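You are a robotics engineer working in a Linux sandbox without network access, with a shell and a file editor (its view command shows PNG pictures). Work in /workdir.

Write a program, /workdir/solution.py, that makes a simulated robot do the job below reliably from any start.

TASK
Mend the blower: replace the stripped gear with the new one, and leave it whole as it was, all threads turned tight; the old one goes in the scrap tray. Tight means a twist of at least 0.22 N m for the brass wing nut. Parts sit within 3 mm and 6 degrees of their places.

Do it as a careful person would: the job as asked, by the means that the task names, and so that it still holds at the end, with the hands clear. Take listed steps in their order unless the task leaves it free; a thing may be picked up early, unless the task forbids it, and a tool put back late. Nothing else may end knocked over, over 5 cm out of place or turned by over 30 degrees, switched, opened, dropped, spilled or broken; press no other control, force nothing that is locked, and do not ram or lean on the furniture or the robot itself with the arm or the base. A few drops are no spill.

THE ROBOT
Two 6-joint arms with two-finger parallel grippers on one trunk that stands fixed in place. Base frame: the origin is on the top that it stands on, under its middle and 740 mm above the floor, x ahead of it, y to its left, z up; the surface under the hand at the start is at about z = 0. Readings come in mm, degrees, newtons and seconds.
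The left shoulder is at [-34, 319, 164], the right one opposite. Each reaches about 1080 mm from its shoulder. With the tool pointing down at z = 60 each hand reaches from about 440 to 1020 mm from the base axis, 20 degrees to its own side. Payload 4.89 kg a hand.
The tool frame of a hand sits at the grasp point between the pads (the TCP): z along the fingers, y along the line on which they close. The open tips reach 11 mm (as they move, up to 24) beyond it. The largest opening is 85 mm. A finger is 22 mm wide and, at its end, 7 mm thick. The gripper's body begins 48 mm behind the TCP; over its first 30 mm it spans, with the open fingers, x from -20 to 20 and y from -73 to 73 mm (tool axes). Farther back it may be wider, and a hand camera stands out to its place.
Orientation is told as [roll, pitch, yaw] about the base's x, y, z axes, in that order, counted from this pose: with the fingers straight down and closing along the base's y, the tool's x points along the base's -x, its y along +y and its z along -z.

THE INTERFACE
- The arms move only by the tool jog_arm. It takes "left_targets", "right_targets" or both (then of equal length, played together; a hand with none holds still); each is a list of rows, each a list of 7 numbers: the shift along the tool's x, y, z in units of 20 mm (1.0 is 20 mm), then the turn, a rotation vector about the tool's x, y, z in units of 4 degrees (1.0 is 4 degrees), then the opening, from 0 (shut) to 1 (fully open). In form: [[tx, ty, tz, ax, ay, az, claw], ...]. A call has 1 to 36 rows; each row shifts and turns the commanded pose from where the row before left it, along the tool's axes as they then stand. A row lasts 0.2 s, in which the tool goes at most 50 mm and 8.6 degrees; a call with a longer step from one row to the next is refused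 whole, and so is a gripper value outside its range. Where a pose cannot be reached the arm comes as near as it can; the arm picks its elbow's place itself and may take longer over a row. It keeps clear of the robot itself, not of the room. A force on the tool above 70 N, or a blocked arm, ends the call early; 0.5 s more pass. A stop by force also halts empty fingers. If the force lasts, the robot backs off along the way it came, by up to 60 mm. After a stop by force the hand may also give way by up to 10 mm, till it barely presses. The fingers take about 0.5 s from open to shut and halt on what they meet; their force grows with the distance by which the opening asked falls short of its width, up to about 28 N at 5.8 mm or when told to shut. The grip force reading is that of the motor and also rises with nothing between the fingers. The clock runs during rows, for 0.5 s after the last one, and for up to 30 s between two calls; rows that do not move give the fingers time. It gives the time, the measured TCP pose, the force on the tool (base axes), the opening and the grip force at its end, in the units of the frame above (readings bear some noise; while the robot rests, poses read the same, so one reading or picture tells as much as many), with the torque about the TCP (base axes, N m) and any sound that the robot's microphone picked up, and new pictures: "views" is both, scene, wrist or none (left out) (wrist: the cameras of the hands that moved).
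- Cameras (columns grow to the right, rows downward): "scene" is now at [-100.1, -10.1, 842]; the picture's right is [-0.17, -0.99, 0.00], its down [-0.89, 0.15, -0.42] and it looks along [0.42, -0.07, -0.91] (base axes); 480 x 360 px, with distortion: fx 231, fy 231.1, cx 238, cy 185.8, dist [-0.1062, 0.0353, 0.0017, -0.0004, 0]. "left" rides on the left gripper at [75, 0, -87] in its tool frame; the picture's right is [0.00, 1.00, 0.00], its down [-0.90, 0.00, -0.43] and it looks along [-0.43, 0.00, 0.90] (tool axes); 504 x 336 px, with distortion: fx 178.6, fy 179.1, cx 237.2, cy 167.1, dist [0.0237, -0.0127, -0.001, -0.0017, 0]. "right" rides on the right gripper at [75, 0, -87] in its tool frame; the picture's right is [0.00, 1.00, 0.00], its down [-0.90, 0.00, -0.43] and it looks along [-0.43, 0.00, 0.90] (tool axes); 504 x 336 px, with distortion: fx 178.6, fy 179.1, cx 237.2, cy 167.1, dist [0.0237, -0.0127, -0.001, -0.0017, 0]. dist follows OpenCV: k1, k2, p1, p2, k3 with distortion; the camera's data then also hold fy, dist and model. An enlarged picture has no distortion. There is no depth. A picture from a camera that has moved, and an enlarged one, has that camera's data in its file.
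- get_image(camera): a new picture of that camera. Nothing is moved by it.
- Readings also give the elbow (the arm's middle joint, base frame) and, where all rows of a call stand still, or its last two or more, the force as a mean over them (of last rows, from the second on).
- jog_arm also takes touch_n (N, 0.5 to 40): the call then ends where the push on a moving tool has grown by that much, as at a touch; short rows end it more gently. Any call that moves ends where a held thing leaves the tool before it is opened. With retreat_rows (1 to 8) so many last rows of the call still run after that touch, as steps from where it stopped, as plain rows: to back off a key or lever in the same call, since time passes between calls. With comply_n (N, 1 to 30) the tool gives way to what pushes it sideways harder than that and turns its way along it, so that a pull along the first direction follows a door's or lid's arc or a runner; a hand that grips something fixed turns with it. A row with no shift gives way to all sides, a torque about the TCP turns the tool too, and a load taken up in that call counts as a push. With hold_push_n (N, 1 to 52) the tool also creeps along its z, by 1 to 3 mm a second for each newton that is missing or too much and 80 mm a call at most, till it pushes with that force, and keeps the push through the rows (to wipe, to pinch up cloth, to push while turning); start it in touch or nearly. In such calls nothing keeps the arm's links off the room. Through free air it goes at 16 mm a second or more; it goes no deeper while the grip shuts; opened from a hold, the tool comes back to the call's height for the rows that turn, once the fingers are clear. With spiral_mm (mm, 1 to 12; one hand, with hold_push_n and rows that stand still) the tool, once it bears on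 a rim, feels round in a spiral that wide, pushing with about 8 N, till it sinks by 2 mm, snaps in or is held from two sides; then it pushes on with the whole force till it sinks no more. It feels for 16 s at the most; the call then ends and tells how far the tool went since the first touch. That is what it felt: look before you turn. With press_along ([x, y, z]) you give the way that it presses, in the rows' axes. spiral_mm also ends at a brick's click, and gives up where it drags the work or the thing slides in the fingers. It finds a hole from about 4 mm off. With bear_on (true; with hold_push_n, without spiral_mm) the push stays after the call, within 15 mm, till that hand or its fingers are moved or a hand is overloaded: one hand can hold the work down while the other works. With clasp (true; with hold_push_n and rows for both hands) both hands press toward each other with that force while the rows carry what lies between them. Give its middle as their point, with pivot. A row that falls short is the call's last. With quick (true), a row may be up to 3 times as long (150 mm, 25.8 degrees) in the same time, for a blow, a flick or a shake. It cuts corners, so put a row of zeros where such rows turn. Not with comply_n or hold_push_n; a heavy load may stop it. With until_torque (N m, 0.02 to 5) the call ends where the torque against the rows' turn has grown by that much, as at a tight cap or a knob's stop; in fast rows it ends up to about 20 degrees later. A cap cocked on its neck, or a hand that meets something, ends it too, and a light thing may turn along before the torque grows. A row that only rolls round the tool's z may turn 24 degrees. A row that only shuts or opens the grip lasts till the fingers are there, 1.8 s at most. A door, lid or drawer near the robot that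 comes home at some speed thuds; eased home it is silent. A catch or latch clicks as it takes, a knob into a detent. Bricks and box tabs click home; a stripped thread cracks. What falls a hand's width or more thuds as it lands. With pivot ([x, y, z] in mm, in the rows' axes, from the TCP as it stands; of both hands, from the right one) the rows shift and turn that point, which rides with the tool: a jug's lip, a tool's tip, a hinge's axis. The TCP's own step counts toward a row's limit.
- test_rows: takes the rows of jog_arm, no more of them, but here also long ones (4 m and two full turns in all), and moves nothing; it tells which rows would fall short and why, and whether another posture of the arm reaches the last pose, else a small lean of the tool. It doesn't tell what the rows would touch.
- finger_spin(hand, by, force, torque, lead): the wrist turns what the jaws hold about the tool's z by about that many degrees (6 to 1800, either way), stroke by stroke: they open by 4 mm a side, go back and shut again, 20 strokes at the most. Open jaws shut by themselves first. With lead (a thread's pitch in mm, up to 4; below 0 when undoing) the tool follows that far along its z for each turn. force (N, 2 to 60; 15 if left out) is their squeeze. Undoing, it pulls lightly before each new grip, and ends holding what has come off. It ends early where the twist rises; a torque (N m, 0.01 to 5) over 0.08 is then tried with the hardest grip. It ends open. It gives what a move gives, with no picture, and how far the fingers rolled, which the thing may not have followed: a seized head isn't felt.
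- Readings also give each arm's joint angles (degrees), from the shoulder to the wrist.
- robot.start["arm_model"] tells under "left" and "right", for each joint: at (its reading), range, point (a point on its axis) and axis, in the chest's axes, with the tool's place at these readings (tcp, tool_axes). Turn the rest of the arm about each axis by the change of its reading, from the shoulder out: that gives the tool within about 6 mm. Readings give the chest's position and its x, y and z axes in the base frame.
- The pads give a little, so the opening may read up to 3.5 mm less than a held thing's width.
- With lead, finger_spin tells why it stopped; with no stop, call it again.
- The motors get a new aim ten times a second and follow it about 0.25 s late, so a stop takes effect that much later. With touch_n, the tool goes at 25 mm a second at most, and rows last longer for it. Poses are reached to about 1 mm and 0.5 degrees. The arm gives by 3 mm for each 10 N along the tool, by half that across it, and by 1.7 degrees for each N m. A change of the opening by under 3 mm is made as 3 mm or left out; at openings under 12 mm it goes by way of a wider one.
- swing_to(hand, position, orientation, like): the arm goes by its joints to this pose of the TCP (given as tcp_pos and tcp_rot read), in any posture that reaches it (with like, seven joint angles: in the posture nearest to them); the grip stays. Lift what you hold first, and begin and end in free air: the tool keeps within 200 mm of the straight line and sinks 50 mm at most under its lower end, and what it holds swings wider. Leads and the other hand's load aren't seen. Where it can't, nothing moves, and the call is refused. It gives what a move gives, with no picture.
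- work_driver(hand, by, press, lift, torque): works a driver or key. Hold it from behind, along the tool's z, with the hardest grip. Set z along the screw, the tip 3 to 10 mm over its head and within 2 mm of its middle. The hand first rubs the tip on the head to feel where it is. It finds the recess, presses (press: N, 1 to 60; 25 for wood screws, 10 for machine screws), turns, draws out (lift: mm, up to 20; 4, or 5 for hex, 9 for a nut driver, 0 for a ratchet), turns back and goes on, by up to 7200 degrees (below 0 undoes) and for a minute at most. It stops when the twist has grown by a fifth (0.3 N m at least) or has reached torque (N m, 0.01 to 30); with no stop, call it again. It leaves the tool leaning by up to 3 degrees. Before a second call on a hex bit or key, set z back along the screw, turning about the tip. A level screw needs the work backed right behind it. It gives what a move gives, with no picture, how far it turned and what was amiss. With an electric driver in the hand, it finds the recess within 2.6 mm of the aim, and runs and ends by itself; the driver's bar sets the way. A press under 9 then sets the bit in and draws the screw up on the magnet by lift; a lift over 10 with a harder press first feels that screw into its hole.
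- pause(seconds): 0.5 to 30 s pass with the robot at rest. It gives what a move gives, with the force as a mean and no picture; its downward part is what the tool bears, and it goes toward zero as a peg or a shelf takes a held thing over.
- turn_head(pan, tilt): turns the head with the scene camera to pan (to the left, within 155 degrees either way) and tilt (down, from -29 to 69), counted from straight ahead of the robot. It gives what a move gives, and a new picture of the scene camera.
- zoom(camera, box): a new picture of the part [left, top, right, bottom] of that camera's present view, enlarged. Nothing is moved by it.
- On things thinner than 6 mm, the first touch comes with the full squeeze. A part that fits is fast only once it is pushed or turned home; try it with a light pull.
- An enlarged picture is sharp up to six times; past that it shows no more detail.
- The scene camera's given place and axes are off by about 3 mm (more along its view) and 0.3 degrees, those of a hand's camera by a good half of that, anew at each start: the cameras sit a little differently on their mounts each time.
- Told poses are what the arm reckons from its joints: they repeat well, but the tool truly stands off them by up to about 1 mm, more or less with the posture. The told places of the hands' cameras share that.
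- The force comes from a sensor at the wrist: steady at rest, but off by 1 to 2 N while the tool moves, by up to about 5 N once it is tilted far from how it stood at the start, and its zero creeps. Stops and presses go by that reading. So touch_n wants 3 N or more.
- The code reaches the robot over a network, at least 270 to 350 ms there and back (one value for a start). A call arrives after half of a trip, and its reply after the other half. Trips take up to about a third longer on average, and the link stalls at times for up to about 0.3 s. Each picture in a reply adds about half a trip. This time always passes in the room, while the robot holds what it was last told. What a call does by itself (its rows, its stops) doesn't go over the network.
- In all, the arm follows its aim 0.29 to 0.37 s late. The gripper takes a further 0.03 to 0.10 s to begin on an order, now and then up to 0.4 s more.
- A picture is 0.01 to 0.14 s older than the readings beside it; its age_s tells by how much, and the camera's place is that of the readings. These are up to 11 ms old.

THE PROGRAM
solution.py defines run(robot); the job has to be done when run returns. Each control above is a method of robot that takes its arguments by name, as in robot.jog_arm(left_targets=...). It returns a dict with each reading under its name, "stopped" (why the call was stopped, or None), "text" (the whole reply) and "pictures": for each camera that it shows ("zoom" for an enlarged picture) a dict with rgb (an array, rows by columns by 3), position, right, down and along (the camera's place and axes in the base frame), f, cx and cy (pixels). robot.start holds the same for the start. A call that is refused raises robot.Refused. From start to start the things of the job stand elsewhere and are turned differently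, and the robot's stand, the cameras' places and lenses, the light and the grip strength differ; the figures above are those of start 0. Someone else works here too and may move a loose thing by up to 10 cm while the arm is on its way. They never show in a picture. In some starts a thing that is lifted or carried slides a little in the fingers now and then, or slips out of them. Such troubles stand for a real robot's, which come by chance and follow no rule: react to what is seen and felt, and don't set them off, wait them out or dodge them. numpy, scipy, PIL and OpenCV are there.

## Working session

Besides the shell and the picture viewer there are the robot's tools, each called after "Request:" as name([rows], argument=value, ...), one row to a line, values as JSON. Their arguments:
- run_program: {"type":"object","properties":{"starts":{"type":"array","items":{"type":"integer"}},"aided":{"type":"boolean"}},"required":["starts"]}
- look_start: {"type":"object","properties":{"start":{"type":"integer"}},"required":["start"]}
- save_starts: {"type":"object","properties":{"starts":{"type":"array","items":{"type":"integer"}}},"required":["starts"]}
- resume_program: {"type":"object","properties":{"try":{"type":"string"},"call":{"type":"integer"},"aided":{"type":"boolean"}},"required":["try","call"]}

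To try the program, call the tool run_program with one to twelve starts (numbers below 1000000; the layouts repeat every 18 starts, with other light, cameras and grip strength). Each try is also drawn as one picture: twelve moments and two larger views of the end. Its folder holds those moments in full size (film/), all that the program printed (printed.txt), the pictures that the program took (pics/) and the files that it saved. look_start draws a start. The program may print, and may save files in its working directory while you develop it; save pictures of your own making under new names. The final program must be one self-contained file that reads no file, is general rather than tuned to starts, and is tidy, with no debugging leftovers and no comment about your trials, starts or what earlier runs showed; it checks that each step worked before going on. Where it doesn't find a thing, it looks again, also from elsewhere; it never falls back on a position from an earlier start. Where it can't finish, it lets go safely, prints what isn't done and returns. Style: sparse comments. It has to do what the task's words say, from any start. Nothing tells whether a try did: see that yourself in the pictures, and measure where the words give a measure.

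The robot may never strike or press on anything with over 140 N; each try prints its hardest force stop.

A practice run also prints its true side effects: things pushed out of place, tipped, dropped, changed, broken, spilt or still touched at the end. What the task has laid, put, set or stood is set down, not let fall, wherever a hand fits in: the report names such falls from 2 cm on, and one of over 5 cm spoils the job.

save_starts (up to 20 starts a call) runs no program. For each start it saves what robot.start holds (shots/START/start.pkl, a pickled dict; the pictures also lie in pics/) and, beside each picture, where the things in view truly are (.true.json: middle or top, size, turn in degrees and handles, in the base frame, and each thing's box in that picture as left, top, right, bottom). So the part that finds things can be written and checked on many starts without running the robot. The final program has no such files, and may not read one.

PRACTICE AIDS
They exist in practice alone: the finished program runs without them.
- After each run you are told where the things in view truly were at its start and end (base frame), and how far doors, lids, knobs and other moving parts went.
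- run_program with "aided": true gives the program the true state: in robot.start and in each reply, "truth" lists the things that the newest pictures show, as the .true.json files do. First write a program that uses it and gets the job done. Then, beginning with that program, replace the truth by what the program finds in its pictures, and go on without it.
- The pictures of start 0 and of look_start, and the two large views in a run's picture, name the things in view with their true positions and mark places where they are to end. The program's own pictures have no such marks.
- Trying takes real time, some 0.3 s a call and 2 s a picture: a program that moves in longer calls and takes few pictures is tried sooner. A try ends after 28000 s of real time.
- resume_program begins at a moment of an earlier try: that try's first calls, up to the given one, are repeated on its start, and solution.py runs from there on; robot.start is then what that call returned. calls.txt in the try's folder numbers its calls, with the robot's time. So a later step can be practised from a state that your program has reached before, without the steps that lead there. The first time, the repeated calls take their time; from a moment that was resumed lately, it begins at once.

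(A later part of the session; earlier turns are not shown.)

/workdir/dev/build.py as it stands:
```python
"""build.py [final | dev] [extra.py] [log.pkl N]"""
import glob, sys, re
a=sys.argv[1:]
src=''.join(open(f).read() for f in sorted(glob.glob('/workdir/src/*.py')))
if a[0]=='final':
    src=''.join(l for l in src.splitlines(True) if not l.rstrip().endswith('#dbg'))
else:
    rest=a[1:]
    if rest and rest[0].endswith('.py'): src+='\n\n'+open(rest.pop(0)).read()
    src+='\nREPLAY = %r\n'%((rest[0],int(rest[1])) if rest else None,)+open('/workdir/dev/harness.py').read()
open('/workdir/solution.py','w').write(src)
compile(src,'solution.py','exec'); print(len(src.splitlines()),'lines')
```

```bash
cd /workdir; for d in runs/020_* runs/023_* runs/028_*; do echo "${d#runs/}: "; grep -E "mount|lowered cover" $d/dbg.txt | head -4 | cut -c1-190; done
```

```text
020_start216: 
[20 38s] mount left [-1.62  1.6   0.92 -0.08 -0.16 -0.03] [0.56, 0.53, 0.48] [ 220.2  -216.91    0.5 ] -84.48 0.01
[179 405s]   lowered cover 0.68 [-0.6  0.  -2.3] [-0.07 -0.1   0.  ] [ 0.46  0.29 -0.67 -0.07 -0.22 -0.41]
[239 567s]   stroke 180 [-0.4 -0.5  0.8] [ 0.07 -0.03 -0.14] [ 220.4 -216.7  130.1] 42.2 stopped in row 5 (left hand): the torque grew by the amount asked; the commanded pose is now the meas
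020_start217: 
[22 41s] mount left [ 0.35  1.69  1.97 -0.14 -0.04 -0.04] [0.53, 0.49, 0.36] [ 315.76 -102.76    0.56] -45.96 0.06
[194 459s]   lowered cover 0.68 [-0.1 -1.  -1.8] [ 0.1  -0.02  0.04] [-0.7   0.61 -0.68  0.04 -0.09 -0.2 ]
[254 637s]   stroke 180 [0.4 0.1 0.2] [-0.04 -0.01 -0.15] [ 315.3 -102.8  130.4] 41.6 stopped in row 3 (left hand): the torque grew by the amount asked; the commanded pose is now the measure
020_start219: 
[22 39s] mount left [ 1.64  1.84 -1.41 -0.08  0.04  0.04] [0.61, 0.5, 0.46] [173.06   1.3   -0.71] -86.8 0.03
[149 406s] mount right [-0.09 -1.13 -2.09 -0.17  0.04  0.02] [0.41, 0.43, 0.36] [173.34   2.81  -0.38] -86.64 0.08
[215 548s]   lowered cover 15.62 [ 0.8 -0.1 -2.7] [-0.05  0.04 -0.01] [  0.18  -0.41 -15.62   0.09   0.12  -0.13]
[217 552s]   lowered cover 13.22 [ 0.   0.2 -1.5] [-0.04 -0.03  0.  ] [ -0.33  -0.23 -13.22   0.09   0.12  -0.13]
020_start220: 
[22 40s] mount right [ 0.72 -0.83 -1.72  0.12  0.02 -0.01] [0.41, 0.49, 0.4] [310.21 141.96  -0.42] -143.91 0.07
[138 349s] mount left [ 1.25  2.23 -1.86  0.13 -0.23  0.04] [0.57, 0.57, 0.54] [ 214.05 -367.93   -0.79] 11.4 0.06
[178 441s]   lowered cover 0.17 [ 0.  -1.  -1.3] [ 0.17 -0.03 -0.01] [-0.11  0.08 -0.17  0.1   0.07  0.07]
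[241 622s]   stroke 180 [-0.3 -0.8  0.2] [ 0.14 -0.15 -0.1 ] [309.4 142.3 128.7] 41.6 stopped in row 20 (left hand): the torque grew by the amount asked; the commanded pose is now the measur
020_start222: 
[22 40s] mount right [ 0.49 -1.3   0.41 -0.06 -0.06 -0.03] [0.37, 0.43, 0.38] [463.71 156.14   0.3 ] -149.97 0.1
[145 351s] mount left [ 0.04 -0.99  4.59 -0.15  0.31  0.14] [0.55, 0.55, 0.55] [ 165.48 -286.62    0.76] -0.32 0.03
[187 443s]   lowered cover 0.88 [ 0.6  0.  -2.3] [-0.01  0.09  0.  ] [ 0.59  0.33 -0.88 -0.04 -0.13 -0.47]
[249 611s]   stroke 180 [-0.4  0.1  0.2] [-0.01 -0.04 -0.09] [464.  155.5 129.3] 41.6 stopped in row 21 (left hand): the torque grew by the amount asked; the commanded pose is now the measur
020_start223: 
[20 37s] mount left [ 0.4   2.26  0.19 -0.09  0.03  0.01] [0.49, 0.5, 0.57] [ 194.5  -202.36   -0.61] -77.33 0.05
[118 278s] mount right [ 0.1   1.18 -1.42  0.09 -0.26 -0.14] [0.4, 0.36, 0.41] [ 194.35 -202.81   -0.88] -76.88 0.09
[207 466s]   lowered cover 0.42 [-0.1  0.  -1.8] [-0.07  0.01 -0.01] [-0.59  0.11 -0.42 -0.1   0.19 -0.01]
[271 636s]   stroke 180 [-0.8  1.5  1.5] [ 0.03 -0.02 -0.17] [ 194.5 -202.7  128.2] 42.0 stopped in row 4 (left hand): the torque grew by the amount asked; the commanded pose is now the meas
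020_start226: 
[22 39s] mount left [ 0.59  1.18 -2.5  -0.2  -0.08 -0.07] [0.53, 0.57, 0.55] [217.64   9.34  -0.84] -86.84 0.11
[129 293s] mount right [ 0.03  0.81 -1.56  0.19 -0.18 -0.11] [0.37, 0.36, 0.36] [216.51   9.36  -0.7 ] -86.73 0.12
[212 477s]   lowered cover -0.08 [-0.1  0.1 -1.8] [-0.08 -0.04  0.  ] [-0.44 -0.04  0.08  0.13 -0.21  0.04]
[279 648s]   stroke 180 [0.1 0.4 0.8] [-0.05  0.03 -0.14] [217.3   9.3 128.9] 41.6 stopped in row 23 (right hand): the torque grew by the amount asked; the commanded pose is now the measured
020_start227: 
[28 50s] mount left [-0.26  0.25 -1.3  -0.16 -0.02 -0.02] [0.45, 0.56, 0.59] [ 249.48 -278.43   -0.84] -106.73 0.08
[202 488s]   lowered cover 8.99 [-0.5 -1.8 -4.6] [ 0.14 -0.04  0.02] [-0.64  0.09 -8.99  0.27  0.37 -0.2 ]
[204 492s]   lowered cover -1.51 [-0.6 -0.9 -2.8] [ 0.07 -0.07  0.01] [-0.51  0.08  1.51  0.17  0.57 -0.2 ]
[264 661s]   stroke 180 [-0.1 -1.9  0.1] [ 0.18 -0.02 -0.11] [ 250.1 -278.5  128.2] 41.6 stopped in row 9 (left hand): the torque grew by the amount asked; the commanded pose is now the meas
020_start228: 
[20 40s] mount left [-0.86 -0.17  0.26 -0.07  0.06  0.03] [0.6, 0.56, 0.49] [ 206.74 -153.87    0.22] -54.69 0.04
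[181 453s]   lowered cover 1.0 [ 0.7 -0.1 -2. ] [-0.01 -0.09  0.  ] [ 0.25 -0.09 -0.99  0.01 -0.12  0.45]
[242 634s]   stroke 180 [-0.4  0.1 -0.5] [ 0.11 -0.06 -0.15] [ 207.2 -153.8  130.2] 42.0 stopped in row 27 (left hand): the torque grew by the amount asked; the commanded pose is now the mea
020_start230: 
[27 48s] mount left [0.84 2.62 1.14 0.29 0.11 0.09] [0.47, 0.53, 0.38] [ 192.57 -210.31    0.08] -36.43 0.04
[122 293s] mount right [-1.02 -0.69  0.13 -0.09  0.04  0.03] [0.39, 0.4, 0.42] [ 193.07 -209.69    0.27] -36.55 0.04
[232 577s]   lowered cover 0.26 [ 0.  -0.8 -1.8] [ 0.06 -0.04  0.  ] [ 0.6   0.05 -0.25  0.   -0.12 -0.16]
[295 763s]   stroke 180 [0.  0.1 1.1] [ 0.06  0.01 -0.12] [ 192.9 -209.5  128.4] 41.6 stopped in row 24 (left hand): the torque grew by the amount asked; the commanded pose is now the measur
020_start232: 
[20 38s] mount left [-0.48  0.06  1.24  0.01 -0.01  0.01] [0.47, 0.48, 0.53] [ 202.36 -215.08    0.61] -34.92 0.03
[167 386s]   lowered cover 0.7 [ 0.1  0.3 -1.7] [-0.08 -0.02  0.02] [ 0.16 -0.48 -0.7  -0.01 -0.33  0.14]
[230 555s]   stroke 180 [0.  0.4 0.7] [-0.05 -0.02 -0.14] [ 203.  -214.7  129.7] 41.6 stopped in row 24 (left hand): the torque grew by the amount asked; the commanded pose is now the measur
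020_start233: 
[22 39s] mount left [-0.89 -0.09  1.35 -0.12  0.05  0.04] [0.5, 0.52, 0.39] [223.96 -86.72   0.9 ] -37.38 0.02
[177 396s]   lowered cover 0.71 [-0.8  0.1 -1.3] [-0.04 -0.13  0.03] [-0.    0.1  -0.71 -0.18 -0.16  0.23]
[240 573s]   stroke 180 [-1.8 -1.3  0.6] [-0.04  0.06 -0.1 ] [223.9 -86.6 130.7] 41.6 stopped in row 10 (left hand): the torque grew by the amount asked; the commanded pose is now the measur
023_start234: 
[22 40s] mount left [ 0.68 -0.25  4.52 -0.02 -0.08 -0.  ] [0.43, 0.52, 0.34] [ 220.17 -216.34   -0.1 ] -84.49 0.05
[176 416s]   lowered cover 1.08 [-0.1 -0.2 -0.2] [ 0.26  0.09 -0.01] [ 0.77  0.68 -1.03 -0.08 -0.31  0.08]
[239 594s]   stroke 180 [-0.3  0.5  0.4] [-0.05 -0.06 -0.11] [ 219.8 -216.5  129.2] 42.0 stopped in row 5 (left hand): the torque grew by the amount asked; the commanded pose is now the meas
023_start235: 
[22 38s] mount left [-0.73  0.71  1.61 -0.07  0.01  0.03] [0.54, 0.62, 0.46] [ 315.04 -102.36    0.92] -45.78 0.07
[252 589s]   lowered cover 43.02 [ 0.2 -0.6 -2.8] [ 0.05 -0.03  0.01] [  1.33   0.02 -43.     0.13   0.39  -0.08]
[254 592s]   lowered cover 42.72 [ 0.3 -0.5 -2.4] [ 0.02 -0.02  0.01] [  1.32  -0.12 -42.7   -0.07  -0.01  -0.08]
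[256 598s]   lowered cover 14.52 [ 0.2 -0.7 -2.9] [0.08 0.   0.  ] [ -0.09   0.29 -14.53   0.03   1.29  -0.07]
023_start236: 
[22 39s] mount right [ 0.54  0.02  1.83 -0.18 -0.19 -0.19] [0.59, 0.52, 0.49] [359.01 152.31   0.81] -143.03 0.07
[183 416s]   lowered cover 1.31 [ 0.2  0.1 -1.8] [-0.03  0.03 -0.02] [ 0.03  0.14 -1.31 -0.04 -0.22  0.32]
[244 595s]   stroke 180 [ 1.   0.7 -0.2] [-0.06 -0.04 -0.15] [359.2 152.  130.2] 42.1 stopped in row 4 (right hand): the torque grew by the amount asked; the commanded pose is now the measur
023_start237: 
[22 38s] mount left [ 0.47 -0.47 -2.31 -0.06 -0.08 -0.03] [0.57, 0.44, 0.48] [172.25   2.03  -0.87] -86.61 0.06
[122 284s] mount right [ 0.12  1.08 -0.03  0.12  0.04  0.  ] [0.36, 0.34, 0.37] [174.64   1.61  -0.05] -86.82 0.08
[190 423s]   lowered cover 41.91 [-0.5 -0.1 -2.6] [-0.08 -0.08  0.  ] [  0.23   0.29 -41.9    0.11  -0.03  -0.03]
[192 426s]   lowered cover 41.91 [-0.4  0.1 -2.1] [-0.11 -0.09  0.01] [ -0.07   0.38 -41.9    0.11  -0.03  -0.03]
023_start238: 
[22 40s] mount right [ 0.58  0.22  0.86 -0.02 -0.03 -0.01] [0.54, 0.48, 0.42] [309.19 142.57   0.14] -143.73 0.06
[141 348s] mount left [-0.32  0.7  -1.56  0.04  0.01 -0.12] [0.45, 0.36, 0.45] [ 214.35 -367.66   -0.56] 11.54 0.04
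[211 515s]   lowered cover 15.82 [ 0.3  0.2 -2.6] [-0.08  0.12  0.  ] [  0.12  -0.37 -15.82   0.15  -0.19  -0.26]
[213 519s]   lowered cover -0.28 [ 0.4  0.5 -1.8] [-0.11  0.1   0.01] [-0.26 -0.48  0.28 -0.15 -0.39 -0.26]
023_start239: 
[22 38s] mount left [-0.32  1.55 -0.96 -0.19  0.01 -0.03] [0.49, 0.55, 0.45] [206.92 105.52  -0.66] -66.88 0.06
[124 292s] mount right [ 0.34  1.57 -2.74 -0.12 -0.04 -0.02] [0.29, 0.35, 0.33] [208.5  105.18  -0.7 ] -66.83 0.06
[188 435s]   lowered cover 41.8 [-0.9 -0.4 -1.3] [ 0.   -0.14  0.01] [ -0.2    0.44 -41.8    0.16  -0.08   0.36]
[190 438s]   lowered cover 41.8 [-0.7 -0.9 -1.2] [ 0.07 -0.13  0.01] [ -0.29   0.4  -41.8    0.16  -0.08   0.36]
023_start240: 
[22 39s] mount right [ 0.85  0.49  0.9  -0.08  0.03  0.02] [0.5, 0.49, 0.46] [462.61 155.8   -0.12] -150.47 0.08
[154 356s] mount left [-2.21 -2.57 -0.31 -0.24 -0.03 -0.01] [0.46, 0.49, 0.45] [ 165.99 -286.05    0.15] 19.75 0.05
[199 445s]   lowered cover 41.62 [ 0.5  0.8 -2.2] [-0.15  0.1   0.02] [  0.51  -0.03 -41.62   0.    -0.41   0.35]
[201 449s]   lowered cover 36.42 [ 0.5  1.3 -3.4] [-0.14  0.13  0.01] [  0.37   0.13 -36.42  -0.2   -0.31   0.35]
023_start241: 
[22 39s] mount left [ 1.46  2.97  1.08 -0.04 -0.02 -0.  ] [0.46, 0.58, 0.36] [ 193.76 -203.07   -0.07] -77.18 0.07
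[120 282s] mount right [-0.82  0.25  0.7   0.18  0.1   0.04] [0.36, 0.38, 0.43] [ 194.76 -202.94    0.61] -77.23 0.04
[199 460s]   lowered cover -0.11 [-0.8  0.8 -0.7] [-0.14 -0.12  0.  ] [-0.05  0.86  0.11  0.13  0.1   0.01]
[263 638s]   stroke 180 [-0.2  0.1  0.4] [-0.03 -0.05 -0.12] [ 193.4 -203.2  129.5] 42.1 stopped in row 4 (left hand): the torque grew by the amount asked; the commanded pose is now the meas
023_start242: 
[20 39s] mount right [ 1.35  1.08 -2.05  0.14 -0.02 -0.01] [0.63, 0.5, 0.46] [337.49 157.54  -0.58] -110.33 0.05
[182 424s]   lowered cover 41.41 [ 0.   0.  -1.8] [-0.04  0.03  0.  ] [  0.65   1.01 -41.4   -0.2    0.03   0.  ]
[184 427s]   lowered cover 41.41 [ 0.2  0.1 -1.6] [-0.05  0.06  0.  ] [  0.56   1.05 -41.4   -0.2    0.03   0.  ]
[186 435s]   lowered cover -0.59 [-0.6 -0.4 -1.6] [ 0.03 -0.08  0.  ] [-0.96  0.22  0.58  0.2  -0.26 -0.1 ]
023_start243: 
[20 35s] mount right [ 3.24  0.04  1.29 -0.16 -0.17 -0.02] [0.62, 0.57, 0.56] [ 302.7  -249.49    0.29] -134.65 0.06
[156 386s] mount left [-0.11  0.12  1.94  0.13  0.22  0.13] [0.56, 0.53, 0.53] [ 203.05 -371.27    0.58] 3.66 0.05
[197 475s]   lowered cover 16.19 [ 0.1  0.1 -1.4] [-0.04  0.   -0.02] [  0.92  -0.   -16.19   0.1   -0.19  -0.21]
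[199 480s]   lowered cover 0.09 [-0.3  0.1 -2.1] [-0.06 -0.01 -0.01] [ 0.74  0.29 -0.09  0.1  -0.19 -0.21]
023_start244: 
[22 38s] mount left [ 0.61 -1.99 -1.07 -0.08 -0.15 -0.08] [0.6, 0.45, 0.44] [217.53   8.43   0.12] -86.76 0.09
[122 281s] mount right [ 0.44  0.    0.88 -0.26  0.19  0.11] [0.38, 0.39, 0.39] [218.14   9.47   0.16] -86.86 0.09
[202 461s]   lowered cover 0.89 [ 0.5 -0.9 -2.4] [ 0.07  0.07 -0.02] [ 0.38  0.57 -0.88  0.31 -0.3   0.04]
[264 622s]   stroke 180 [ 0.1 -0.8  0.1] [ 0.07  0.08 -0.13] [217.6   9.1 130. ] 41.6 stopped in row 23 (right hand): the torque grew by the amount asked; the commanded pose is now the measu
023_start245: 
[26 49s] mount left [-1.82  2.24  2.39  0.17 -0.06 -0.03] [0.55, 0.55, 0.53] [ 250.06 -278.79    0.83] -106.93 0.05
[190 450s]   lowered cover 42.95 [ 0.5 -0.4 -2.2] [-0.02  0.03  0.  ] [ -0.67  -0.12 -42.94  -0.07  -0.11   0.24]
[192 454s]   lowered cover 42.95 [ 0.4 -0.8 -1.7] [0.01 0.03 0.  ] [ -0.86  -0.06 -42.94  -0.07  -0.11   0.24]
[194 462s]   lowered cover 1.15 [ 0.8 -0.3 -2.6] [-0.02  0.09 -0.01] [ 0.23  1.5  -1.15  0.03  0.09  0.24]
028_start247: 
[20 36s] mount right [-0.19  0.51  0.2  -0.21 -0.03 -0.06] [0.57, 0.54, 0.48] [259.84 127.31  -0.12] -118.4 0.1
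[144 337s] mount left [ 0.96  0.25  3.63 -0.05  0.02  0.05] [0.52, 0.56, 0.66] [ 168.14 -339.95    1.07] 3.05 0.01
[189 431s]   lowered cover 16.29 [-0.7 -4.6 -3.9] [-0.08 -0.03  0.04] [ -0.68  -0.52 -16.28   0.15  -0.02  -0.18]
[191 434s]   lowered cover 7.49 [ 0.3 -4.6 -3.9] [-0.17  0.05  0.03] [ 0.11 -0.59 -7.51  0.05  0.08 -0.18]
028_start254: 
[20 36s] mount right [ 0.05 -1.    0.56  0.02 -0.18 -0.11] [0.55, 0.46, 0.47] [359.16 152.24   0.56] -143.24 0.07
[185 441s]   lowered cover 0.61 [-0.1  0.  -2.5] [0.   0.02 0.  ] [-0.16  0.1  -0.61  0.18 -0.28 -0.16]
[246 622s]   stroke 180 [-0.6  0.3 -0.6] [-0.03  0.02 -0.1 ] [358.6 152.4 129.6] 42.1 stopped in row 3 (right hand): the torque grew by the amount asked; the commanded pose is now the measur
```

```bash
cd /workdir; python dev/build.py dev; df -h /workdir | tail -1
```

```text
2124 lines
/dev/vda        252G  4.8G   77G   6% /
```

Request:
run_program(starts=[258,259,260,261,262,263,264,265,266,267,268,269])

```text
start 258: the program ran to its end; ended at 708 s after 305 calls; force stops 0; side effects: none; picture: runs/029_start258/film.png
truly, at the start (base frame, mm): blower housing middle [483.0, 159.0, 58.0], turned -150.0 degrees; new gear middle [166.0, -286.0, 13.0], turned -100.0 degrees; crank wheel middle [414.0, 127.0, 97.0], turned -150.0 degrees; gear cover middle [447.0, 145.0, 92.0], turned -150.0 degrees; hand crank middle [377.0, 106.0, 153.0], turned -150.0 degrees; brass wing nut middle [464.0, 155.0, 113.0], turned -150.0 degrees; scrap tray top [327.0, 420.0, 4.0], turned -90.0 degrees; leaflet middle [630.0, -259.0, 133.0], turned -92.0 degrees; scrap tray middle [327.0, 420.0, 12.0], turned -90.0 degrees
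truly, at the end (base frame, mm): blower housing middle [483.0, 159.0, 58.0], turned -150.0 degrees; new gear middle [464.0, 155.0, 67.0], turned 29.0 degrees; crank wheel middle [414.0, 127.0, 97.0], turned -150.0 degrees; gear cover middle [447.0, 146.0, 92.0], turned -150.0 degrees; hand crank middle [377.0, 105.0, 153.0], turned -150.0 degrees; brass wing nut middle [464.0, 155.0, 112.0], turned 179.0 degrees; stripped gear middle [328.0, 420.0, 17.0], turned -110.0 degrees; scrap tray top [327.0, 420.0, 4.0], turned -90.0 degrees
[303 702s] The blower is mended.
[305 708s] real 1170 cpu 40

start 259: the program ran to its end; ended at 710 s after 316 calls; force stops 0; side effects: none; picture: runs/029_start259/film.png
truly, at the start (base frame, mm): blower housing middle [197.0, -184.0, 58.0], turned -77.0 degrees; new gear middle [265.0, -528.0, 13.0], turned -92.0 degrees; crank wheel middle [207.0, -259.0, 97.0], turned -77.0 degrees; gear cover middle [199.0, -222.0, 92.0], turned -77.0 degrees; hand crank middle [217.0, -301.0, 153.0], turned -77.0 degrees; brass wing nut middle [194.0, -203.0, 113.0], turned -77.0 degrees; scrap tray top [177.0, 270.0, 4.0], turned -90.0 degrees; leaflet middle [500.0, -444.0, 133.0], turned -98.0 degrees
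truly, at the end (base frame, mm): blower housing middle [197.0, -184.0, 58.0], turned -77.0 degrees; crank wheel middle [207.0, -259.0, 97.0], turned -78.0 degrees; gear cover middle [198.0, -223.0, 92.0], turned -77.0 degrees; hand crank middle [216.0, -301.0, 153.0], turned -77.0 degrees; brass wing nut middle [194.0, -203.0, 112.0], turned -111.0 degrees; stripped gear middle [178.0, 250.0, 17.0], turned -110.0 degrees; scrap tray top [177.0, 270.0, 4.0], turned -90.0 degrees
[314 703s] The blower is mended.
[316 710s] real 1108 cpu 37

start 260: the program ran to its end; ended at 1317 s after 571 calls; force stops 0; side effects: none; picture: runs/029_start260/film.png
truly, at the start (base frame, mm): blower housing middle [350.0, 173.0, 58.0], turned -110.0 degrees; new gear middle [360.0, -306.0, 13.0], turned -92.0 degrees; crank wheel middle [317.0, 104.0, 97.0], turned -110.0 degrees; gear cover middle [330.0, 140.0, 92.0], turned -110.0 degrees; hand crank middle [303.0, 64.0, 153.0], turned -110.0 degrees; brass wing nut middle [337.0, 158.0, 113.0], turned -110.0 degrees; scrap tray top [277.0, 470.0, 4.0], turned -90.0 degrees; leaflet middle [632.0, -206.0, 133.0], turned -90.0 degrees; scrap tray middle [277.0, 470.0, 12.0], turned -90.0 degrees
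truly, at the end (base frame, mm): blower housing middle [350.0, 173.0, 58.0], turned -110.0 degrees; fan pinion middle [350.0, 194.0, 67.0], turned -110.0 degrees; new gear middle [337.0, 159.0, 67.0], turned -10.0 degrees; crank wheel middle [317.0, 104.0, 97.0], turned -110.0 degrees; gear cover middle [380.0, -321.0, 10.0], turned 180.0 degrees; hand crank middle [421.0, -119.0, 28.0], turned -150.0 degrees; brass wing nut middle [240.0, -21.0, 11.0], turned -31.0 degrees; stripped gear middle [278.0, 457.0, 17.0], turned -70.0 degrees; scrap tray top [277.0, 470.0, 4.0], turned -90.0 degrees
[188 452s] Trouble: the blower is out of reach.
[232 551s] Trouble: the blower is out of reach.
[277 653s] Trouble: the blower is out of reach.
[324 758s] Trouble: the blower is out of reach.
[369 858s] Trouble: the blower is out of reach.
[414 957s] Trouble: the blower is out of reach.
[461 1062s] Trouble: the blower is out of reach.
[507 1165s] Trouble: the blower is out of reach.
[553 1266s] Trouble: the blower is out of reach.
[553 1266s] Giving up, as the blower is out of reach. Not done: put on the cover, tighten the wing nut, put on the crank.
[571 1316s] real 1667 cpu 195

start 261: the program ran to its end; ended at 1388 s after 536 calls; force stops 0; side effects: none; picture: runs/029_start261/film.png
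truly, at the start (base frame, mm): blower housing middle [320.0, -241.0, 58.0], turned -135.0 degrees; new gear middle [202.0, -371.0, 13.0], turned -96.0 degrees; crank wheel middle [262.0, -290.0, 97.0], turned -135.0 degrees; gear cover middle [289.0, -263.0, 92.0], turned -135.0 degrees; hand crank middle [232.0, -321.0, 153.0], turned -135.0 degrees; brass wing nut middle [303.0, -249.0, 113.0], turned -135.0 degrees; scrap tray top [277.0, 270.0, 4.0], turned -90.0 degrees
truly, at the end (base frame, mm): blower housing middle [320.0, -241.0, 58.0], turned -135.0 degrees; crank wheel middle [262.0, -290.0, 97.0], turned -135.0 degrees; gear cover middle [288.0, -264.0, 92.0], turned -135.0 degrees; hand crank middle [231.0, -320.0, 153.0], turned -135.0 degrees; brass wing nut middle [302.0, -249.0, 112.0], turned 13.0 degrees; stripped gear middle [276.0, 292.0, 17.0], turned -110.0 degrees; scrap tray top [277.0, 270.0, 4.0], turned -90.0 degrees
[94 223s] Trouble: the right hand did not arrive: stopped in row 12 (right hand): the held thing left the tool; the commanded pose is now the measured one.
[95 227s] Trouble: the wing nut has slipped out.
[128 328s] Trouble: the wing nut is not where it was.
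[378 954s] Trouble: the crank has slipped out.
[433 1108s] Trouble: nothing bears the crank.
[469 1200s] Trouble: the crank does not go on.
[473 1210s] Trouble: the crank has slipped out.
[534 1381s] The blower is mended.
[536 1388s] real 2135 cpu 246

start 262: the program ran to its end; ended at 820 s after 358 calls; force stops 0; side effects: none; picture: runs/029_start262/film.png
truly, at the start (base frame, mm): blower housing middle [223.0, 28.0, 58.0], turned -87.0 degrees; new gear middle [262.0, -504.0, 13.0], turned -90.0 degrees; gear cover middle [219.0, -11.0, 92.0], turned -87.0 degrees; hand crank middle [223.0, -91.0, 153.0], turned -87.0 degrees; brass wing nut middle [217.0, 9.0, 113.0], turned -87.0 degrees; scrap tray top [177.0, 270.0, 4.0], turned -90.0 degrees; leaflet middle [441.0, -450.0, 133.0], turned -92.0 degrees
truly, at the end (base frame, mm): blower housing middle [223.0, 28.0, 58.0], turned -87.0 degrees; new gear middle [217.0, 9.0, 67.0], turned -86.0 degrees; crank wheel middle [221.0, -48.0, 97.0], turned -87.0 degrees; gear cover middle [219.0, -10.0, 92.0], turned -86.0 degrees; hand crank middle [223.0, -91.0, 153.0], turned -87.0 degrees; brass wing nut middle [217.0, 9.0, 112.0], turned -123.0 degrees; stripped gear middle [177.0, 248.0, 17.0], turned -110.0 degrees; scrap tray top [177.0, 270.0, 4.0], turned -90.0 degrees
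[159 363s] Trouble: the new gear has slipped out.
[184 430s] Trouble: the new gear has slipped out.
[356 814s] The blower is mended.
[358 820s] real 1233 cpu 78

start 263: the program ran to its end; ended at 664 s after 280 calls; force stops 0; side effects: none; picture: runs/029_start263/film.png
truly, at the start (base frame, mm): blower housing middle [262.0, -263.0, 58.0], turned -107.0 degrees; new gear middle [304.0, -390.0, 13.0], turned -70.0 degrees; crank wheel middle [233.0, -334.0, 97.0], turned -107.0 degrees; gear cover middle [244.0, -298.0, 92.0], turned -107.0 degrees; hand crank middle [221.0, -375.0, 153.0], turned -107.0 degrees; brass wing nut middle [250.0, -279.0, 113.0], turned -107.0 degrees; scrap tray top [204.0, 21.0, 4.0], turned -106.0 degrees; leaflet middle [593.0, -47.0, 133.0], turned -34.0 degrees; scrap tray middle [204.0, 21.0, 12.0], turned -106.0 degrees
truly, at the end (base frame, mm): blower housing middle [262.0, -263.0, 58.0], turned -107.0 degrees; new gear middle [250.0, -278.0, 67.0], turned 34.0 degrees; crank wheel middle [233.0, -334.0, 97.0], turned -107.0 degrees; gear cover middle [245.0, -298.0, 92.0], turned -107.0 degrees; hand crank middle [221.0, -375.0, 153.0], turned -107.0 degrees; brass wing nut middle [250.0, -279.0, 112.0], turned -138.0 degrees; stripped gear middle [209.0, 43.0, 17.0], turned -46.0 degrees; scrap tray top [204.0, 21.0, 4.0], turned -106.0 degrees
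[278 656s] The blower is mended.
[280 663s] real 1078 cpu 29

start 264: the program ran to its end; ended at 793 s after 331 calls; force stops 0; side effects: none; picture: runs/029_start264/film.png
truly, at the start (base frame, mm): blower housing middle [202.0, -135.0, 58.0], turned -55.0 degrees; new gear middle [296.0, -378.0, 13.0], turned -104.0 degrees; crank wheel middle [240.0, -201.0, 97.0], turned -55.0 degrees; gear cover middle [218.0, -170.0, 92.0], turned -55.0 degrees; hand crank middle [265.0, -236.0, 153.0], turned -55.0 degrees; brass wing nut middle [207.0, -154.0, 113.0], turned -55.0 degrees; scrap tray top [277.0, 270.0, 4.0], turned -90.0 degrees; leaflet middle [522.0, -412.0, 133.0], turned -82.0 degrees
truly, at the end (base frame, mm): blower housing middle [202.0, -135.0, 58.0], turned -55.0 degrees; new gear middle [207.0, -154.0, 67.0], turned -75.0 degrees; crank wheel middle [240.0, -201.0, 97.0], turned -55.0 degrees; gear cover middle [218.0, -169.0, 92.0], turned -55.0 degrees; hand crank middle [265.0, -236.0, 153.0], turned -55.0 degrees; brass wing nut middle [207.0, -154.0, 112.0], turned -91.0 degrees; stripped gear middle [277.0, 248.0, 17.0], turned -10.0 degrees; scrap tray top [277.0, 270.0, 4.0], turned -90.0 degrees
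[120 293s] Trouble: the stripped gear does not come off.
[163 396s] Trouble: the new gear has slipped out.
[329 786s] The blower is mended.
[331 793s] real 1215 cpu 70

start 265: the program ran to its end; ended at 697 s after 297 calls; force stops 0; side effects: none; picture: runs/029_start265/film.png
truly, at the start (base frame, mm): blower housing middle [275.0, 140.0, 58.0], turned -118.0 degrees; new gear middle [168.0, -341.0, 13.0], turned -97.0 degrees; crank wheel middle [233.0, 77.0, 97.0], turned -118.0 degrees; gear cover middle [251.0, 110.0, 92.0], turned -118.0 degrees; hand crank middle [213.0, 39.0, 153.0], turned -118.0 degrees; brass wing nut middle [260.0, 127.0, 113.0], turned -118.0 degrees; scrap tray top [277.0, 420.0, 4.0], turned -90.0 degrees; scrap tray middle [277.0, 420.0, 12.0], turned -90.0 degrees; leaflet middle [621.0, -185.0, 133.0], turned -91.0 degrees
truly, at the end (base frame, mm): blower housing middle [275.0, 140.0, 58.0], turned -118.0 degrees; crank wheel middle [233.0, 76.0, 97.0], turned -118.0 degrees; gear cover middle [251.0, 109.0, 92.0], turned -118.0 degrees; hand crank middle [213.0, 38.0, 153.0], turned -118.0 degrees; brass wing nut middle [261.0, 127.0, 112.0], turned -152.0 degrees; stripped gear middle [278.0, 397.0, 17.0], turned -110.0 degrees; scrap tray top [277.0, 420.0, 4.0], turned -90.0 degrees
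[295 691s] The blower is mended.
[297 697s] real 1115 cpu 38

start 266: the program ran to its end; ended at 729 s after 318 calls; force stops 0; side effects: none; picture: runs/029_start266/film.png
truly, at the start (base frame, mm): blower housing middle [182.0, -194.0, 58.0], turned -36.0 degrees; new gear middle [292.0, -302.0, 13.0], turned -85.0 degrees; crank wheel middle [239.0, -244.0, 97.0], turned -36.0 degrees; gear cover middle [209.0, -222.0, 92.0], turned -36.0 degrees; hand crank middle [274.0, -269.0, 153.0], turned -36.0 degrees; brass wing nut middle [193.0, -210.0, 113.0], turned -36.0 degrees; scrap tray top [277.0, 370.0, 4.0], turned -90.0 degrees; leaflet middle [556.0, -351.0, 133.0], turned -102.0 degrees
truly, at the end (base frame, mm): blower housing middle [182.0, -194.0, 58.0], turned -36.0 degrees; new gear middle [192.0, -210.0, 67.0], turned 83.0 degrees; crank wheel middle [238.0, -244.0, 97.0], turned -36.0 degrees; gear cover middle [208.0, -222.0, 92.0], turned -36.0 degrees; hand crank middle [273.0, -269.0, 153.0], turned -36.0 degrees; brass wing nut middle [192.0, -210.0, 112.0], turned 111.0 degrees; stripped gear middle [277.0, 346.0, 17.0], turned 50.0 degrees; scrap tray top [277.0, 370.0, 4.0], turned -90.0 degrees
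[177 404s] Trouble: the cover has slipped out.
[316 723s] The blower is mended.
[318 729s] real 1185 cpu 54

start 267: the simulator could not run this start; take another

start 268: the program ran to its end; ended at 751 s after 320 calls; force stops 0; side effects: none; picture: runs/029_start268/film.png
truly, at the start (base frame, mm): blower housing middle [191.0, -200.0, 58.0], turned -35.0 degrees; new gear middle [364.0, -338.0, 13.0], turned -76.0 degrees; gear cover middle [219.0, -227.0, 92.0], turned -35.0 degrees; hand crank middle [285.0, -273.0, 153.0], turned -35.0 degrees; brass wing nut middle [203.0, -216.0, 113.0], turned -35.0 degrees; scrap tray top [272.0, 75.0, 4.0], turned -147.0 degrees; leaflet middle [591.0, -277.0, 133.0], turned -106.0 degrees
truly, at the end (base frame, mm): blower housing middle [191.0, -200.0, 58.0], turned -35.0 degrees; crank wheel middle [250.0, -248.0, 97.0], turned -35.0 degrees; gear cover middle [219.0, -227.0, 92.0], turned -34.0 degrees; hand crank middle [285.0, -273.0, 153.0], turned -35.0 degrees; brass wing nut middle [203.0, -215.0, 112.0], turned -70.0 degrees; stripped gear middle [252.0, 63.0, 17.0], turned -47.0 degrees; scrap tray top [272.0, 75.0, 4.0], turned -147.0 degrees
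[201 456s] Trouble: nothing bears the wing nut.
[318 744s] The blower is mended.
[320 751s] real 1189 cpu 50

start 269: the program ran to its end; ended at 633 s after 279 calls; force stops 0; side effects: none; picture: runs/029_start269/film.png
truly, at the start (base frame, mm): blower housing middle [214.0, -70.0, 58.0], turned -38.0 degrees; new gear middle [394.0, -208.0, 13.0], turned -60.0 degrees; gear cover middle [240.0, -99.0, 92.0], turned -38.0 degrees; hand crank middle [304.0, -148.0, 153.0], turned -38.0 degrees; brass wing nut middle [224.0, -87.0, 113.0], turned -38.0 degrees; scrap tray top [14.0, 173.0, 4.0], turned 28.0 degrees; leaflet middle [496.0, 47.0, 133.0], turned -41.0 degrees
truly, at the end (base frame, mm): blower housing middle [214.0, -70.0, 58.0], turned -38.0 degrees; new gear middle [224.0, -87.0, 67.0], turned -17.0 degrees; crank wheel middle [270.0, -122.0, 97.0], turned -37.0 degrees; gear cover middle [240.0, -100.0, 92.0], turned -37.0 degrees; hand crank middle [304.0, -148.0, 153.0], turned -37.0 degrees; brass wing nut middle [224.0, -87.0, 112.0], turned -71.0 degrees; stripped gear middle [14.0, 174.0, 17.0], turned -92.0 degrees; scrap tray top [14.0, 173.0, 4.0], turned 28.0 degrees
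[277 627s] The blower is mended.
[279 633s] real 1035 cpu 31
```

```bash
cd /workdir; cp /tmp/final_027.py solution.py; grep -nE "choose|laid|Trouble|held cover|file|gripped" runs/029_start260/dbg.txt | cut -c1-150 | sed -n 1,75p
```

```text
8:[13 25s] choose crank None ('right', 180, 0, 40)
19:[34 66s]   gripped crank 20.0 [0.7 0.2 0.8] [-0.05 -0.04  0.  ] [ 0.59  0.17 -0.62  0.13  0.03  0.11]
23:[42 85s]   laid crank 1.5
25:[45 89s] choose wing nut None ('right', 90, 0, 17)
29:[53 110s]   gripped wing nut 41.6 [0.  0.  0.4] [-0.03  0.    0.01] [ 0.54 -0.48 -0.29 -0.05  0.07 -0.27]
49:[95 244s]   laid wing nut -0.4
51:[98 248s] choose cover None ('right', 180, 0, 2)
54:[105 264s]   gripped cover 26.0 [ 0.7  0.2 -0.1] [-0.03  0.12 -0.01] [ 0.39  0.06 -0.31  0.14  0.16  0.1 ]
55:[108 269s]   held cover [-0.32  0.35  0.91 -0.13 -0.61 -0.08] 0.72 0 0 0 26.0
57:[111 274s]   held cover [-0.01  0.01 -0.03  0.02 -0.22  0.03] 0.73 0 0 0 26.0
58:[112 280s]   laid cover 0.2
60:[115 284s] choose stripped gear scrap tray ('right', 180, -8, 44)
63:[125 308s]   gripped stripped gear 24.0 [ 3.5 -1.5  1. ] [-0.02  0.06  0.03] [ 0.54 -0.01 -0.55  0.37 -0.11  0.02]
70:[137 332s] choose new gear blower ('right', 340, 0, 12)
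74:[148 366s]   gripped new gear 23.6 [-0.3 -0.2  0.6] [ 0.08 -0.03  0.01] [-0.13  0.03  0.17 -0.1   0.05 -0.  ]
82:[161 396s] choose cover blower None
83:[161 396s] choose cover None ('right', 180, 0, 16)
84:[161 396s] choose cover None ('right', 180, 0, 16)
88:[169 414s]   gripped cover 26.0 [-0.2 -0.4  0.8] [-0.02 -0.13 -0.07] [-0.1  -0.12 -0.66  0.06  0.24 -0.1 ]
89:[171 417s]   held cover [ 1.2   0.45  0.42  0.08 -0.84  0.12] 0.74 0 0 0 26.0
91:[174 425s]   held cover [-0.06 -0.01  0.06 -0.07  0.05 -0.12] 0.72 0 0 0 26.0
92:[176 432s]   laid cover -0.0
94:[179 436s] choose cover blower None
95:[179 436s] choose cover None ('right', 180, 0, 0)
99:[186 450s]   gripped cover 26.0 [ 0.3 -0.4 -0.2] [ 0.12  0.15 -0.01] [ 0.34  0.22 -0.19  0.1  -0.2  -0.09]
100:[188 452s]   held cover [ 0.26  0.36  0.4  -0.1  -0.64 -0.05] 0.71 0 0 0 26.0
101:[188 452s] Trouble: the blower is out of reach.
103:[192 467s]   laid cover -0.8
109:[204 485s] file cover seated False stands True free True [429. 222. -83.  -0.  -0. -70.]
110:[204 485s] choose cover blower None
111:[204 485s] choose cover None ('right', 180, 0, 0)
112:[204 485s] choose cover None ('right', 180, 0, 0)
116:[214 519s]   gripped cover 26.0 [ 1.2 -0.4  0.2] [-0.02 -0.12  0.04] [-0.2   0.51  0.17 -0.   -0.04 -0.14]
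117:[216 522s]   held cover [ 0.05  0.39  0.02 -0.05 -0.65 -0.3 ] 0.73 0 0 0 26.0
119:[219 524s]   held cover [-0.03  0.    0.01  0.01  0.03  0.07] 0.71 0 0 0 26.0
120:[220 531s]   laid cover -0.1
122:[223 535s] choose cover blower None
123:[223 535s] choose cover None ('right', 180, 0, 0)
127:[230 548s]   gripped cover 26.0 [ 0.4 -0.4 -0.1] [0.07 0.09 0.  ] [-0.05 -0.71 -0.2   0.03  0.18  0.32]
128:[232 551s]   held cover [ 0.56  0.41  0.06 -0.01 -0.82 -0.19] 0.71 0 0 0 26.0
129:[232 551s] Trouble: the blower is out of reach.
131:[236 566s]   laid cover -0.6
137:[248 585s] file cover seated False stands True free True [428. 223. -83.  -0.  -0. -70.]
138:[248 585s] choose cover blower None
139:[248 585s] choose cover None ('right', 180, 0, 0)
140:[248 585s] choose cover None ('right', 180, 0, 0)
144:[256 617s]   gripped cover 26.0 [-0.5 -0.3  1.7] [ 0.14  0.11 -0.02] [ 0.37  0.42  0.11 -0.21  0.32 -0.52]
145:[258 620s]   held cover [ 0.06  0.41  0.03  0.08 -0.96 -0.18] 0.73 0 0 0 26.0
147:[261 623s]   held cover [-0.04  0.03  0.02  0.05  0.06  0.06] 0.7 0 0 0 26.0
148:[262 629s]   laid cover -0.2
150:[265 633s] choose cover blower None
151:[265 633s] choose cover None ('right', 180, 0, 0)
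155:[275 651s]   gripped cover 26.0 [ 0.  -0.2  0. ] [-0.01 -0.28 -0.02] [ 0.51  0.3  -0.09  0.    0.02  0.07]
156:[277 653s]   held cover [-0.2   0.33  0.05 -0.04 -0.75  0.02] 0.71 0 0 0 26.0
157:[277 653s] Trouble: the blower is out of reach.
159:[281 668s]   laid cover -0.8
165:[293 687s] file cover seated False stands True free True [429. 223. -83.  -0.  -0. -70.]
166:[293 687s] choose cover blower None
167:[293 687s] choose cover None ('right', 180, 0, 0)
168:[293 687s] choose cover None ('right', 180, 0, 0)
172:[301 719s]   gripped cover 26.0 [0.2 0.4 0.5] [-0.11  0.2  -0.02] [-0.27  0.13 -0.47 -0.02 -0.17  0.11]
173:[303 722s]   held cover [ 0.51  0.42  0.53  0.05 -0.41 -0.03] 0.74 0 0 0 26.0
175:[306 724s]   held cover [-0.07 -0.06  0.05 -0.08  0.01 -0.07] 0.71 0 0 0 26.0
176:[308 732s]   laid cover -0.0
178:[311 736s] choose cover blower None
179:[311 736s] choose cover None ('right', 180, 0, 0)
183:[322 756s]   gripped cover 26.0 [-0.4 -0.3  0.5] [ 0.04  0.14 -0.03] [-0.12 -0.01 -0.27  0.12 -0.42 -0.39]
184:[324 758s]   held cover [ 0.12  0.36  0.62 -0.1  -0.33 -0.23] 0.7 0 0 0 26.0
185:[324 758s] Trouble: the blower is out of reach.
187:[328 773s]   laid cover -0.5
193:[340 792s] file cover seated False stands True free True [429. 222. -83.  -0.  -0. -70.]
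194:[340 792s] choose cover blower None
195:[340 792s] choose cover None ('right', 180, 0, 0)
196:[340 792s] choose cover None ('right', 180, 0, 0)
200:[348 822s]   gripped cover 26.0 [0.4 0.2 0. ] [0.01 0.14 0.  ] [ 0.31  0.08  0.23 -0.19 -0.16 -0.04]
```

```bash
cd /workdir; cat src/g_space.py; cat dev/state.py
```

```text
# ---------------------------------------------------------------- keeping clear

class Space:
    """Finds poses and ways that keep an arm clear of the robot and of the things on the table."""

    def __init__(self, arms, things):
        self.arms, self.things, self.table = arms, things, None
        self.parked = {}

    def other(self, arm):
        return self.arms[arm is self.arms[0]]

    def note_parked(self, arm):
        self.parked[arm] = np.vstack([arm.links(arm.polar(arm.at)), arm.foot, carried(arm.at, HAND),
                                      carried(arm.at, finger_balls(85))])

    def rooms(self, arm, polar, gap, load, skipped=None, touched=()):
        """What is left of the margins: five on the robot, one for each thing, and the table's last."""
        rooms = np.full(len(self.things) + 6, 1000.0)
        links, T = arm.links(polar), arm.pose(polar)
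        hand, fingers, load = (carried(T, balls) for balls in (HAND, finger_balls(gap), load))
        body, own = np.vstack([links, hand, fingers, load]), np.vstack([links[:10], arm.foot])
        floor = min((balls[:, 2] - balls[:, 3]).min() for balls in (links, hand))
        rooms[:5] = (10 * arm.slack(polar),
                     min(room_between(hand, own) - 32, room_between(links[-7:], arm.foot) - 32, floor - 5),
                     room_between(np.vstack([fingers, load]), own) - 20,
                     room_between(body, MAST) - 15, room_between(body, self.parked[self.other(arm)]) - 25)
        for k, thing in enumerate(self.things, 5):
            if thing.pose is None or thing is skipped:
                continue
            distances = thing.distances(body)
            rooms[k] = distances[:len(links)].min() - 15
            if thing not in touched:
                rooms[k] = min(rooms[k], distances.min() - 5)
            elif distances[len(links):][:len(hand)].min() < 0:
                rooms[k] = -1
        if self.table:
            rooms[-1] = self.table.room(np.vstack([links[-5:], hand, fingers, load]))
        return rooms

    def swings(self, arm, swing, skipped):
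        """Whether the shoulder, which lies low, can get round to that swing."""
        balls = arm.sweep(arm.swing, swing)
        gaps = [thing.distances(balls) for thing in self.things if thing.pose is not None and thing is not skipped]
        return all(gap.min() >= min(15, gap[0] - 1) for gap in gaps)

    def strain(self, arm, T, gap, load=NO_LOAD, skipped=None, touched=()):
        """How ill the pose suits the arm; infinite where it can't be taken."""
        polar = arm.polar(T)
        if arm.slack(polar) < 0 or not self.swings(arm, polar[0], skipped):
            return np.inf
        rooms = self.rooms(arm, polar, gap, load, skipped, touched)
        if rooms[:-1].min() < 0:
            return np.inf
        stretched = arm.slack(polar + [0, 25, 0, 0, 0, 0]) < 0
        return np.clip(30 - rooms, 0, 60).sum() / 2 + 40 * stretched + (polar[5] / 45) ** 2

    def vantage(self, arm, point, height, roll=0.0):
        """A pose at that height from which the hand's camera sees the point, or None."""
        best, found = np.inf, None
        for spot in sorted(grid(point, 200, 50), key=lambda s: norm(s - point[:2])):
            polar = arm.polar(frame(*spot, height) @ FLIP)
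            for turned in (0, 30, -30, 60, -60):
                cost = norm(spot - point[:2]) / 2 + abs(turned) / 2
                if cost < best:
                    T = arm.pose([*polar[:5], roll + turned])
                    cost += self.strain(arm, T, arm.gap if arm.held else 85, arm.load, arm.held)
                    cost += 3 * max(0, -self.table.room(carried(T, HAND))) if self.table else 0
                    if cost < best and self.passable(arm, arm.at, T, arm.state):
                        best, found = cost, T
        return found

    @staticmethod
    def ways(arm, start, goal):
        def lifted(polar, z, out=None):
            polar = np.array([polar[0], out or polar[1], max(polar[2], z + TOOL - arm.base[2]), *polar[3:]])
            while arm.slack(polar) < 0 and polar[1] > 400:
                polar[1] -= 20
            return polar

        yield [start, goal]
        for z in (130, 180, 240, 330, 430):
            yield [start, lifted(start, z), lifted(goal, z), goal]
        for z, out in [*itertools.product((130, 240, 330, 430), (420, 600, 320)), (560, 250), (685, 100)]:
            rise = min(z, 330)
            yield [start, lifted(start, rise), lifted(start, z, out), lifted(goal, z, out), lifted(goal, rise), goal]
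        for z, (first, last) in itertools.product((180, 240, 330, 430), ((0, 0.7), (0.3, 1), (0.3, 0.7))):
            yield [start, *(lifted(start + (goal - start) * share, z) for share in (first, last)), goal]

    def routes(self, arm, start, goal, state):
        """Ways between polar places that keep clear, those with ample room first."""
        first, last = self.rooms(arm, start, *state), self.rooms(arm, goal, *state)
        least = np.minimum(0, np.minimum(first, last) - 1)
        ample = np.r_[[4] * 5, [22] * len(self.things), 0]
        narrow = []
        for way in self.ways(arm, start, goal) if last[0] >= 0 else ():
            places, run = [start], [0.0]
            for a, b in zip(way, way[1:]):
                length = norm((b - a) * [np.radians(max(a[1], b[1]) + 100), 1, 1, 3, 3, 1.5])
                count = int(np.ceil(length / 20))
                places += [a + (b - a) * (k + 1) / count for k in range(count)]
                run += [run[-1] + length * (k + 1) / count for k in range(count)]
            lack = 0.0
            for place, gone in zip(places, run):
                rooms = self.rooms(arm, place, *state)
                if np.any(rooms[:-1] < least[:-1]):
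                    break
                wanted = np.minimum(ample, np.minimum(first + 0.3 * gone, last + 0.3 * (run[-1] - gone)))
                lack = max(lack, (wanted - rooms)[:-1].max(), (wanted[-1] - rooms[-1] - 20) / 4)
            else:
                if lack < 3:
                    yield way
                else:
                    narrow.append((lack + run[-1] / 300, way))
        yield from (way for _, way in sorted(narrow, key=lambda item: item[0]))

    def passable(self, arm, start, goal, state):
        return next(self.routes(arm, arm.polar(start), arm.polar(goal), state), None) is not None

    def go(self, arm, goal, pace=30.0):
        """Move to the pose along a clear way; tells whether there is one."""
        for way in itertools.islice(self.routes(arm, arm.polar(arm.at), arm.polar(goal), arm.state), 6):
            if arm.can(way):
                print('  go', arm.name, np.round(goal[:3, 3]), np.round(way[-1]), len(way), round(max(w[2] for w in way) - 78))  #dbg
                arm.follow(way, pace)
                return True
            print('  refused way', [np.round(w) for w in way])  #dbg
        return False

    def park(self, arm):
        start = arm.polar(arm.at)
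        for swing in (arm.PARK[0], (arm.PARK[0] + start[0]) / 2, start[0]):
            goal = np.r_[swing, arm.PARK[1:]]
            if norm(goal - start) < 12 or self.go(arm, arm.pose(goal), pace=45):
                return self.note_parked(arm)
        raise Stuck(f'no clear way to park the {arm.name} arm')

    def free_spots(self, arm, part, shared):
        """Places on the table to lay the part's middle, the roomiest first. Shared ones suit both arms."""
        cells = CELLS[::5, ::5].reshape(-1, 2)
        points = np.c_[cells, np.full(len(cells), 10.0), np.zeros(len(cells))]
        free = [thing.distances(points) for thing in self.things if thing.pose is not None and thing is not part]
        free = np.min([*free, self.table.bare[cell_of(cells)] - 15], axis=0) - part.radius
        score = np.minimum(free, 75) - 0.04 * np.linalg.norm(cells - arm.at[:2, 3], axis=1)
        for one in self.arms:
            away = np.linalg.norm(cells - one.base[:2], axis=1)
            score -= np.maximum(0, np.maximum(480 - away, away - 780)) * (0.6 if one is arm or shared else 0.05)
            score -= 0.4 * np.maximum(0, 330 - away)
        score -= 0.5 * np.maximum(0, 220 - cells[:, 0])
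        score[free < min(10, 70 - part.radius)] = -np.inf
        while score.max() > -np.inf:
            spot = cells[score.argmax()]
            yield spot
            score[np.linalg.norm(cells - spot, axis=1) < 50] = -np.inf
"""state(run, n): replay a run with its own solution.py until call n+1 would be made; gives (namespace, job)."""
import os, io, contextlib, numpy as np
class Halt(BaseException): pass
def state(d, n, hook=None):
    os.makedirs('/tmp/h',exist_ok=True); cwd=os.getcwd(); os.chdir('/tmp/h')
    src=open(f'/workdir/runs/{d}/solution.py').read()
    G={}; exec(src,G); G['REPLAY']=(f'/workdir/runs/{d}/log.pkl',n)
    box={}
    init=G['Job'].__init__
    def init2(self,r): init(self,r); box['job']=self
    G['Job'].__init__=init2
    if hook: hook(G,box)
    class R:
        class Refused(Exception): pass
        start=None
        def __getattr__(s,k): raise Halt()
    G['_pk']=type('P',(),dict(load=staticmethod(__import__('pickle').load),dump=staticmethod(lambda *a:None)))
    try:
        with contextlib.redirect_stdout(io.StringIO()): G['run'](R())
    except Halt: pass
    os.chdir(cwd)
    return G, box['job']
```

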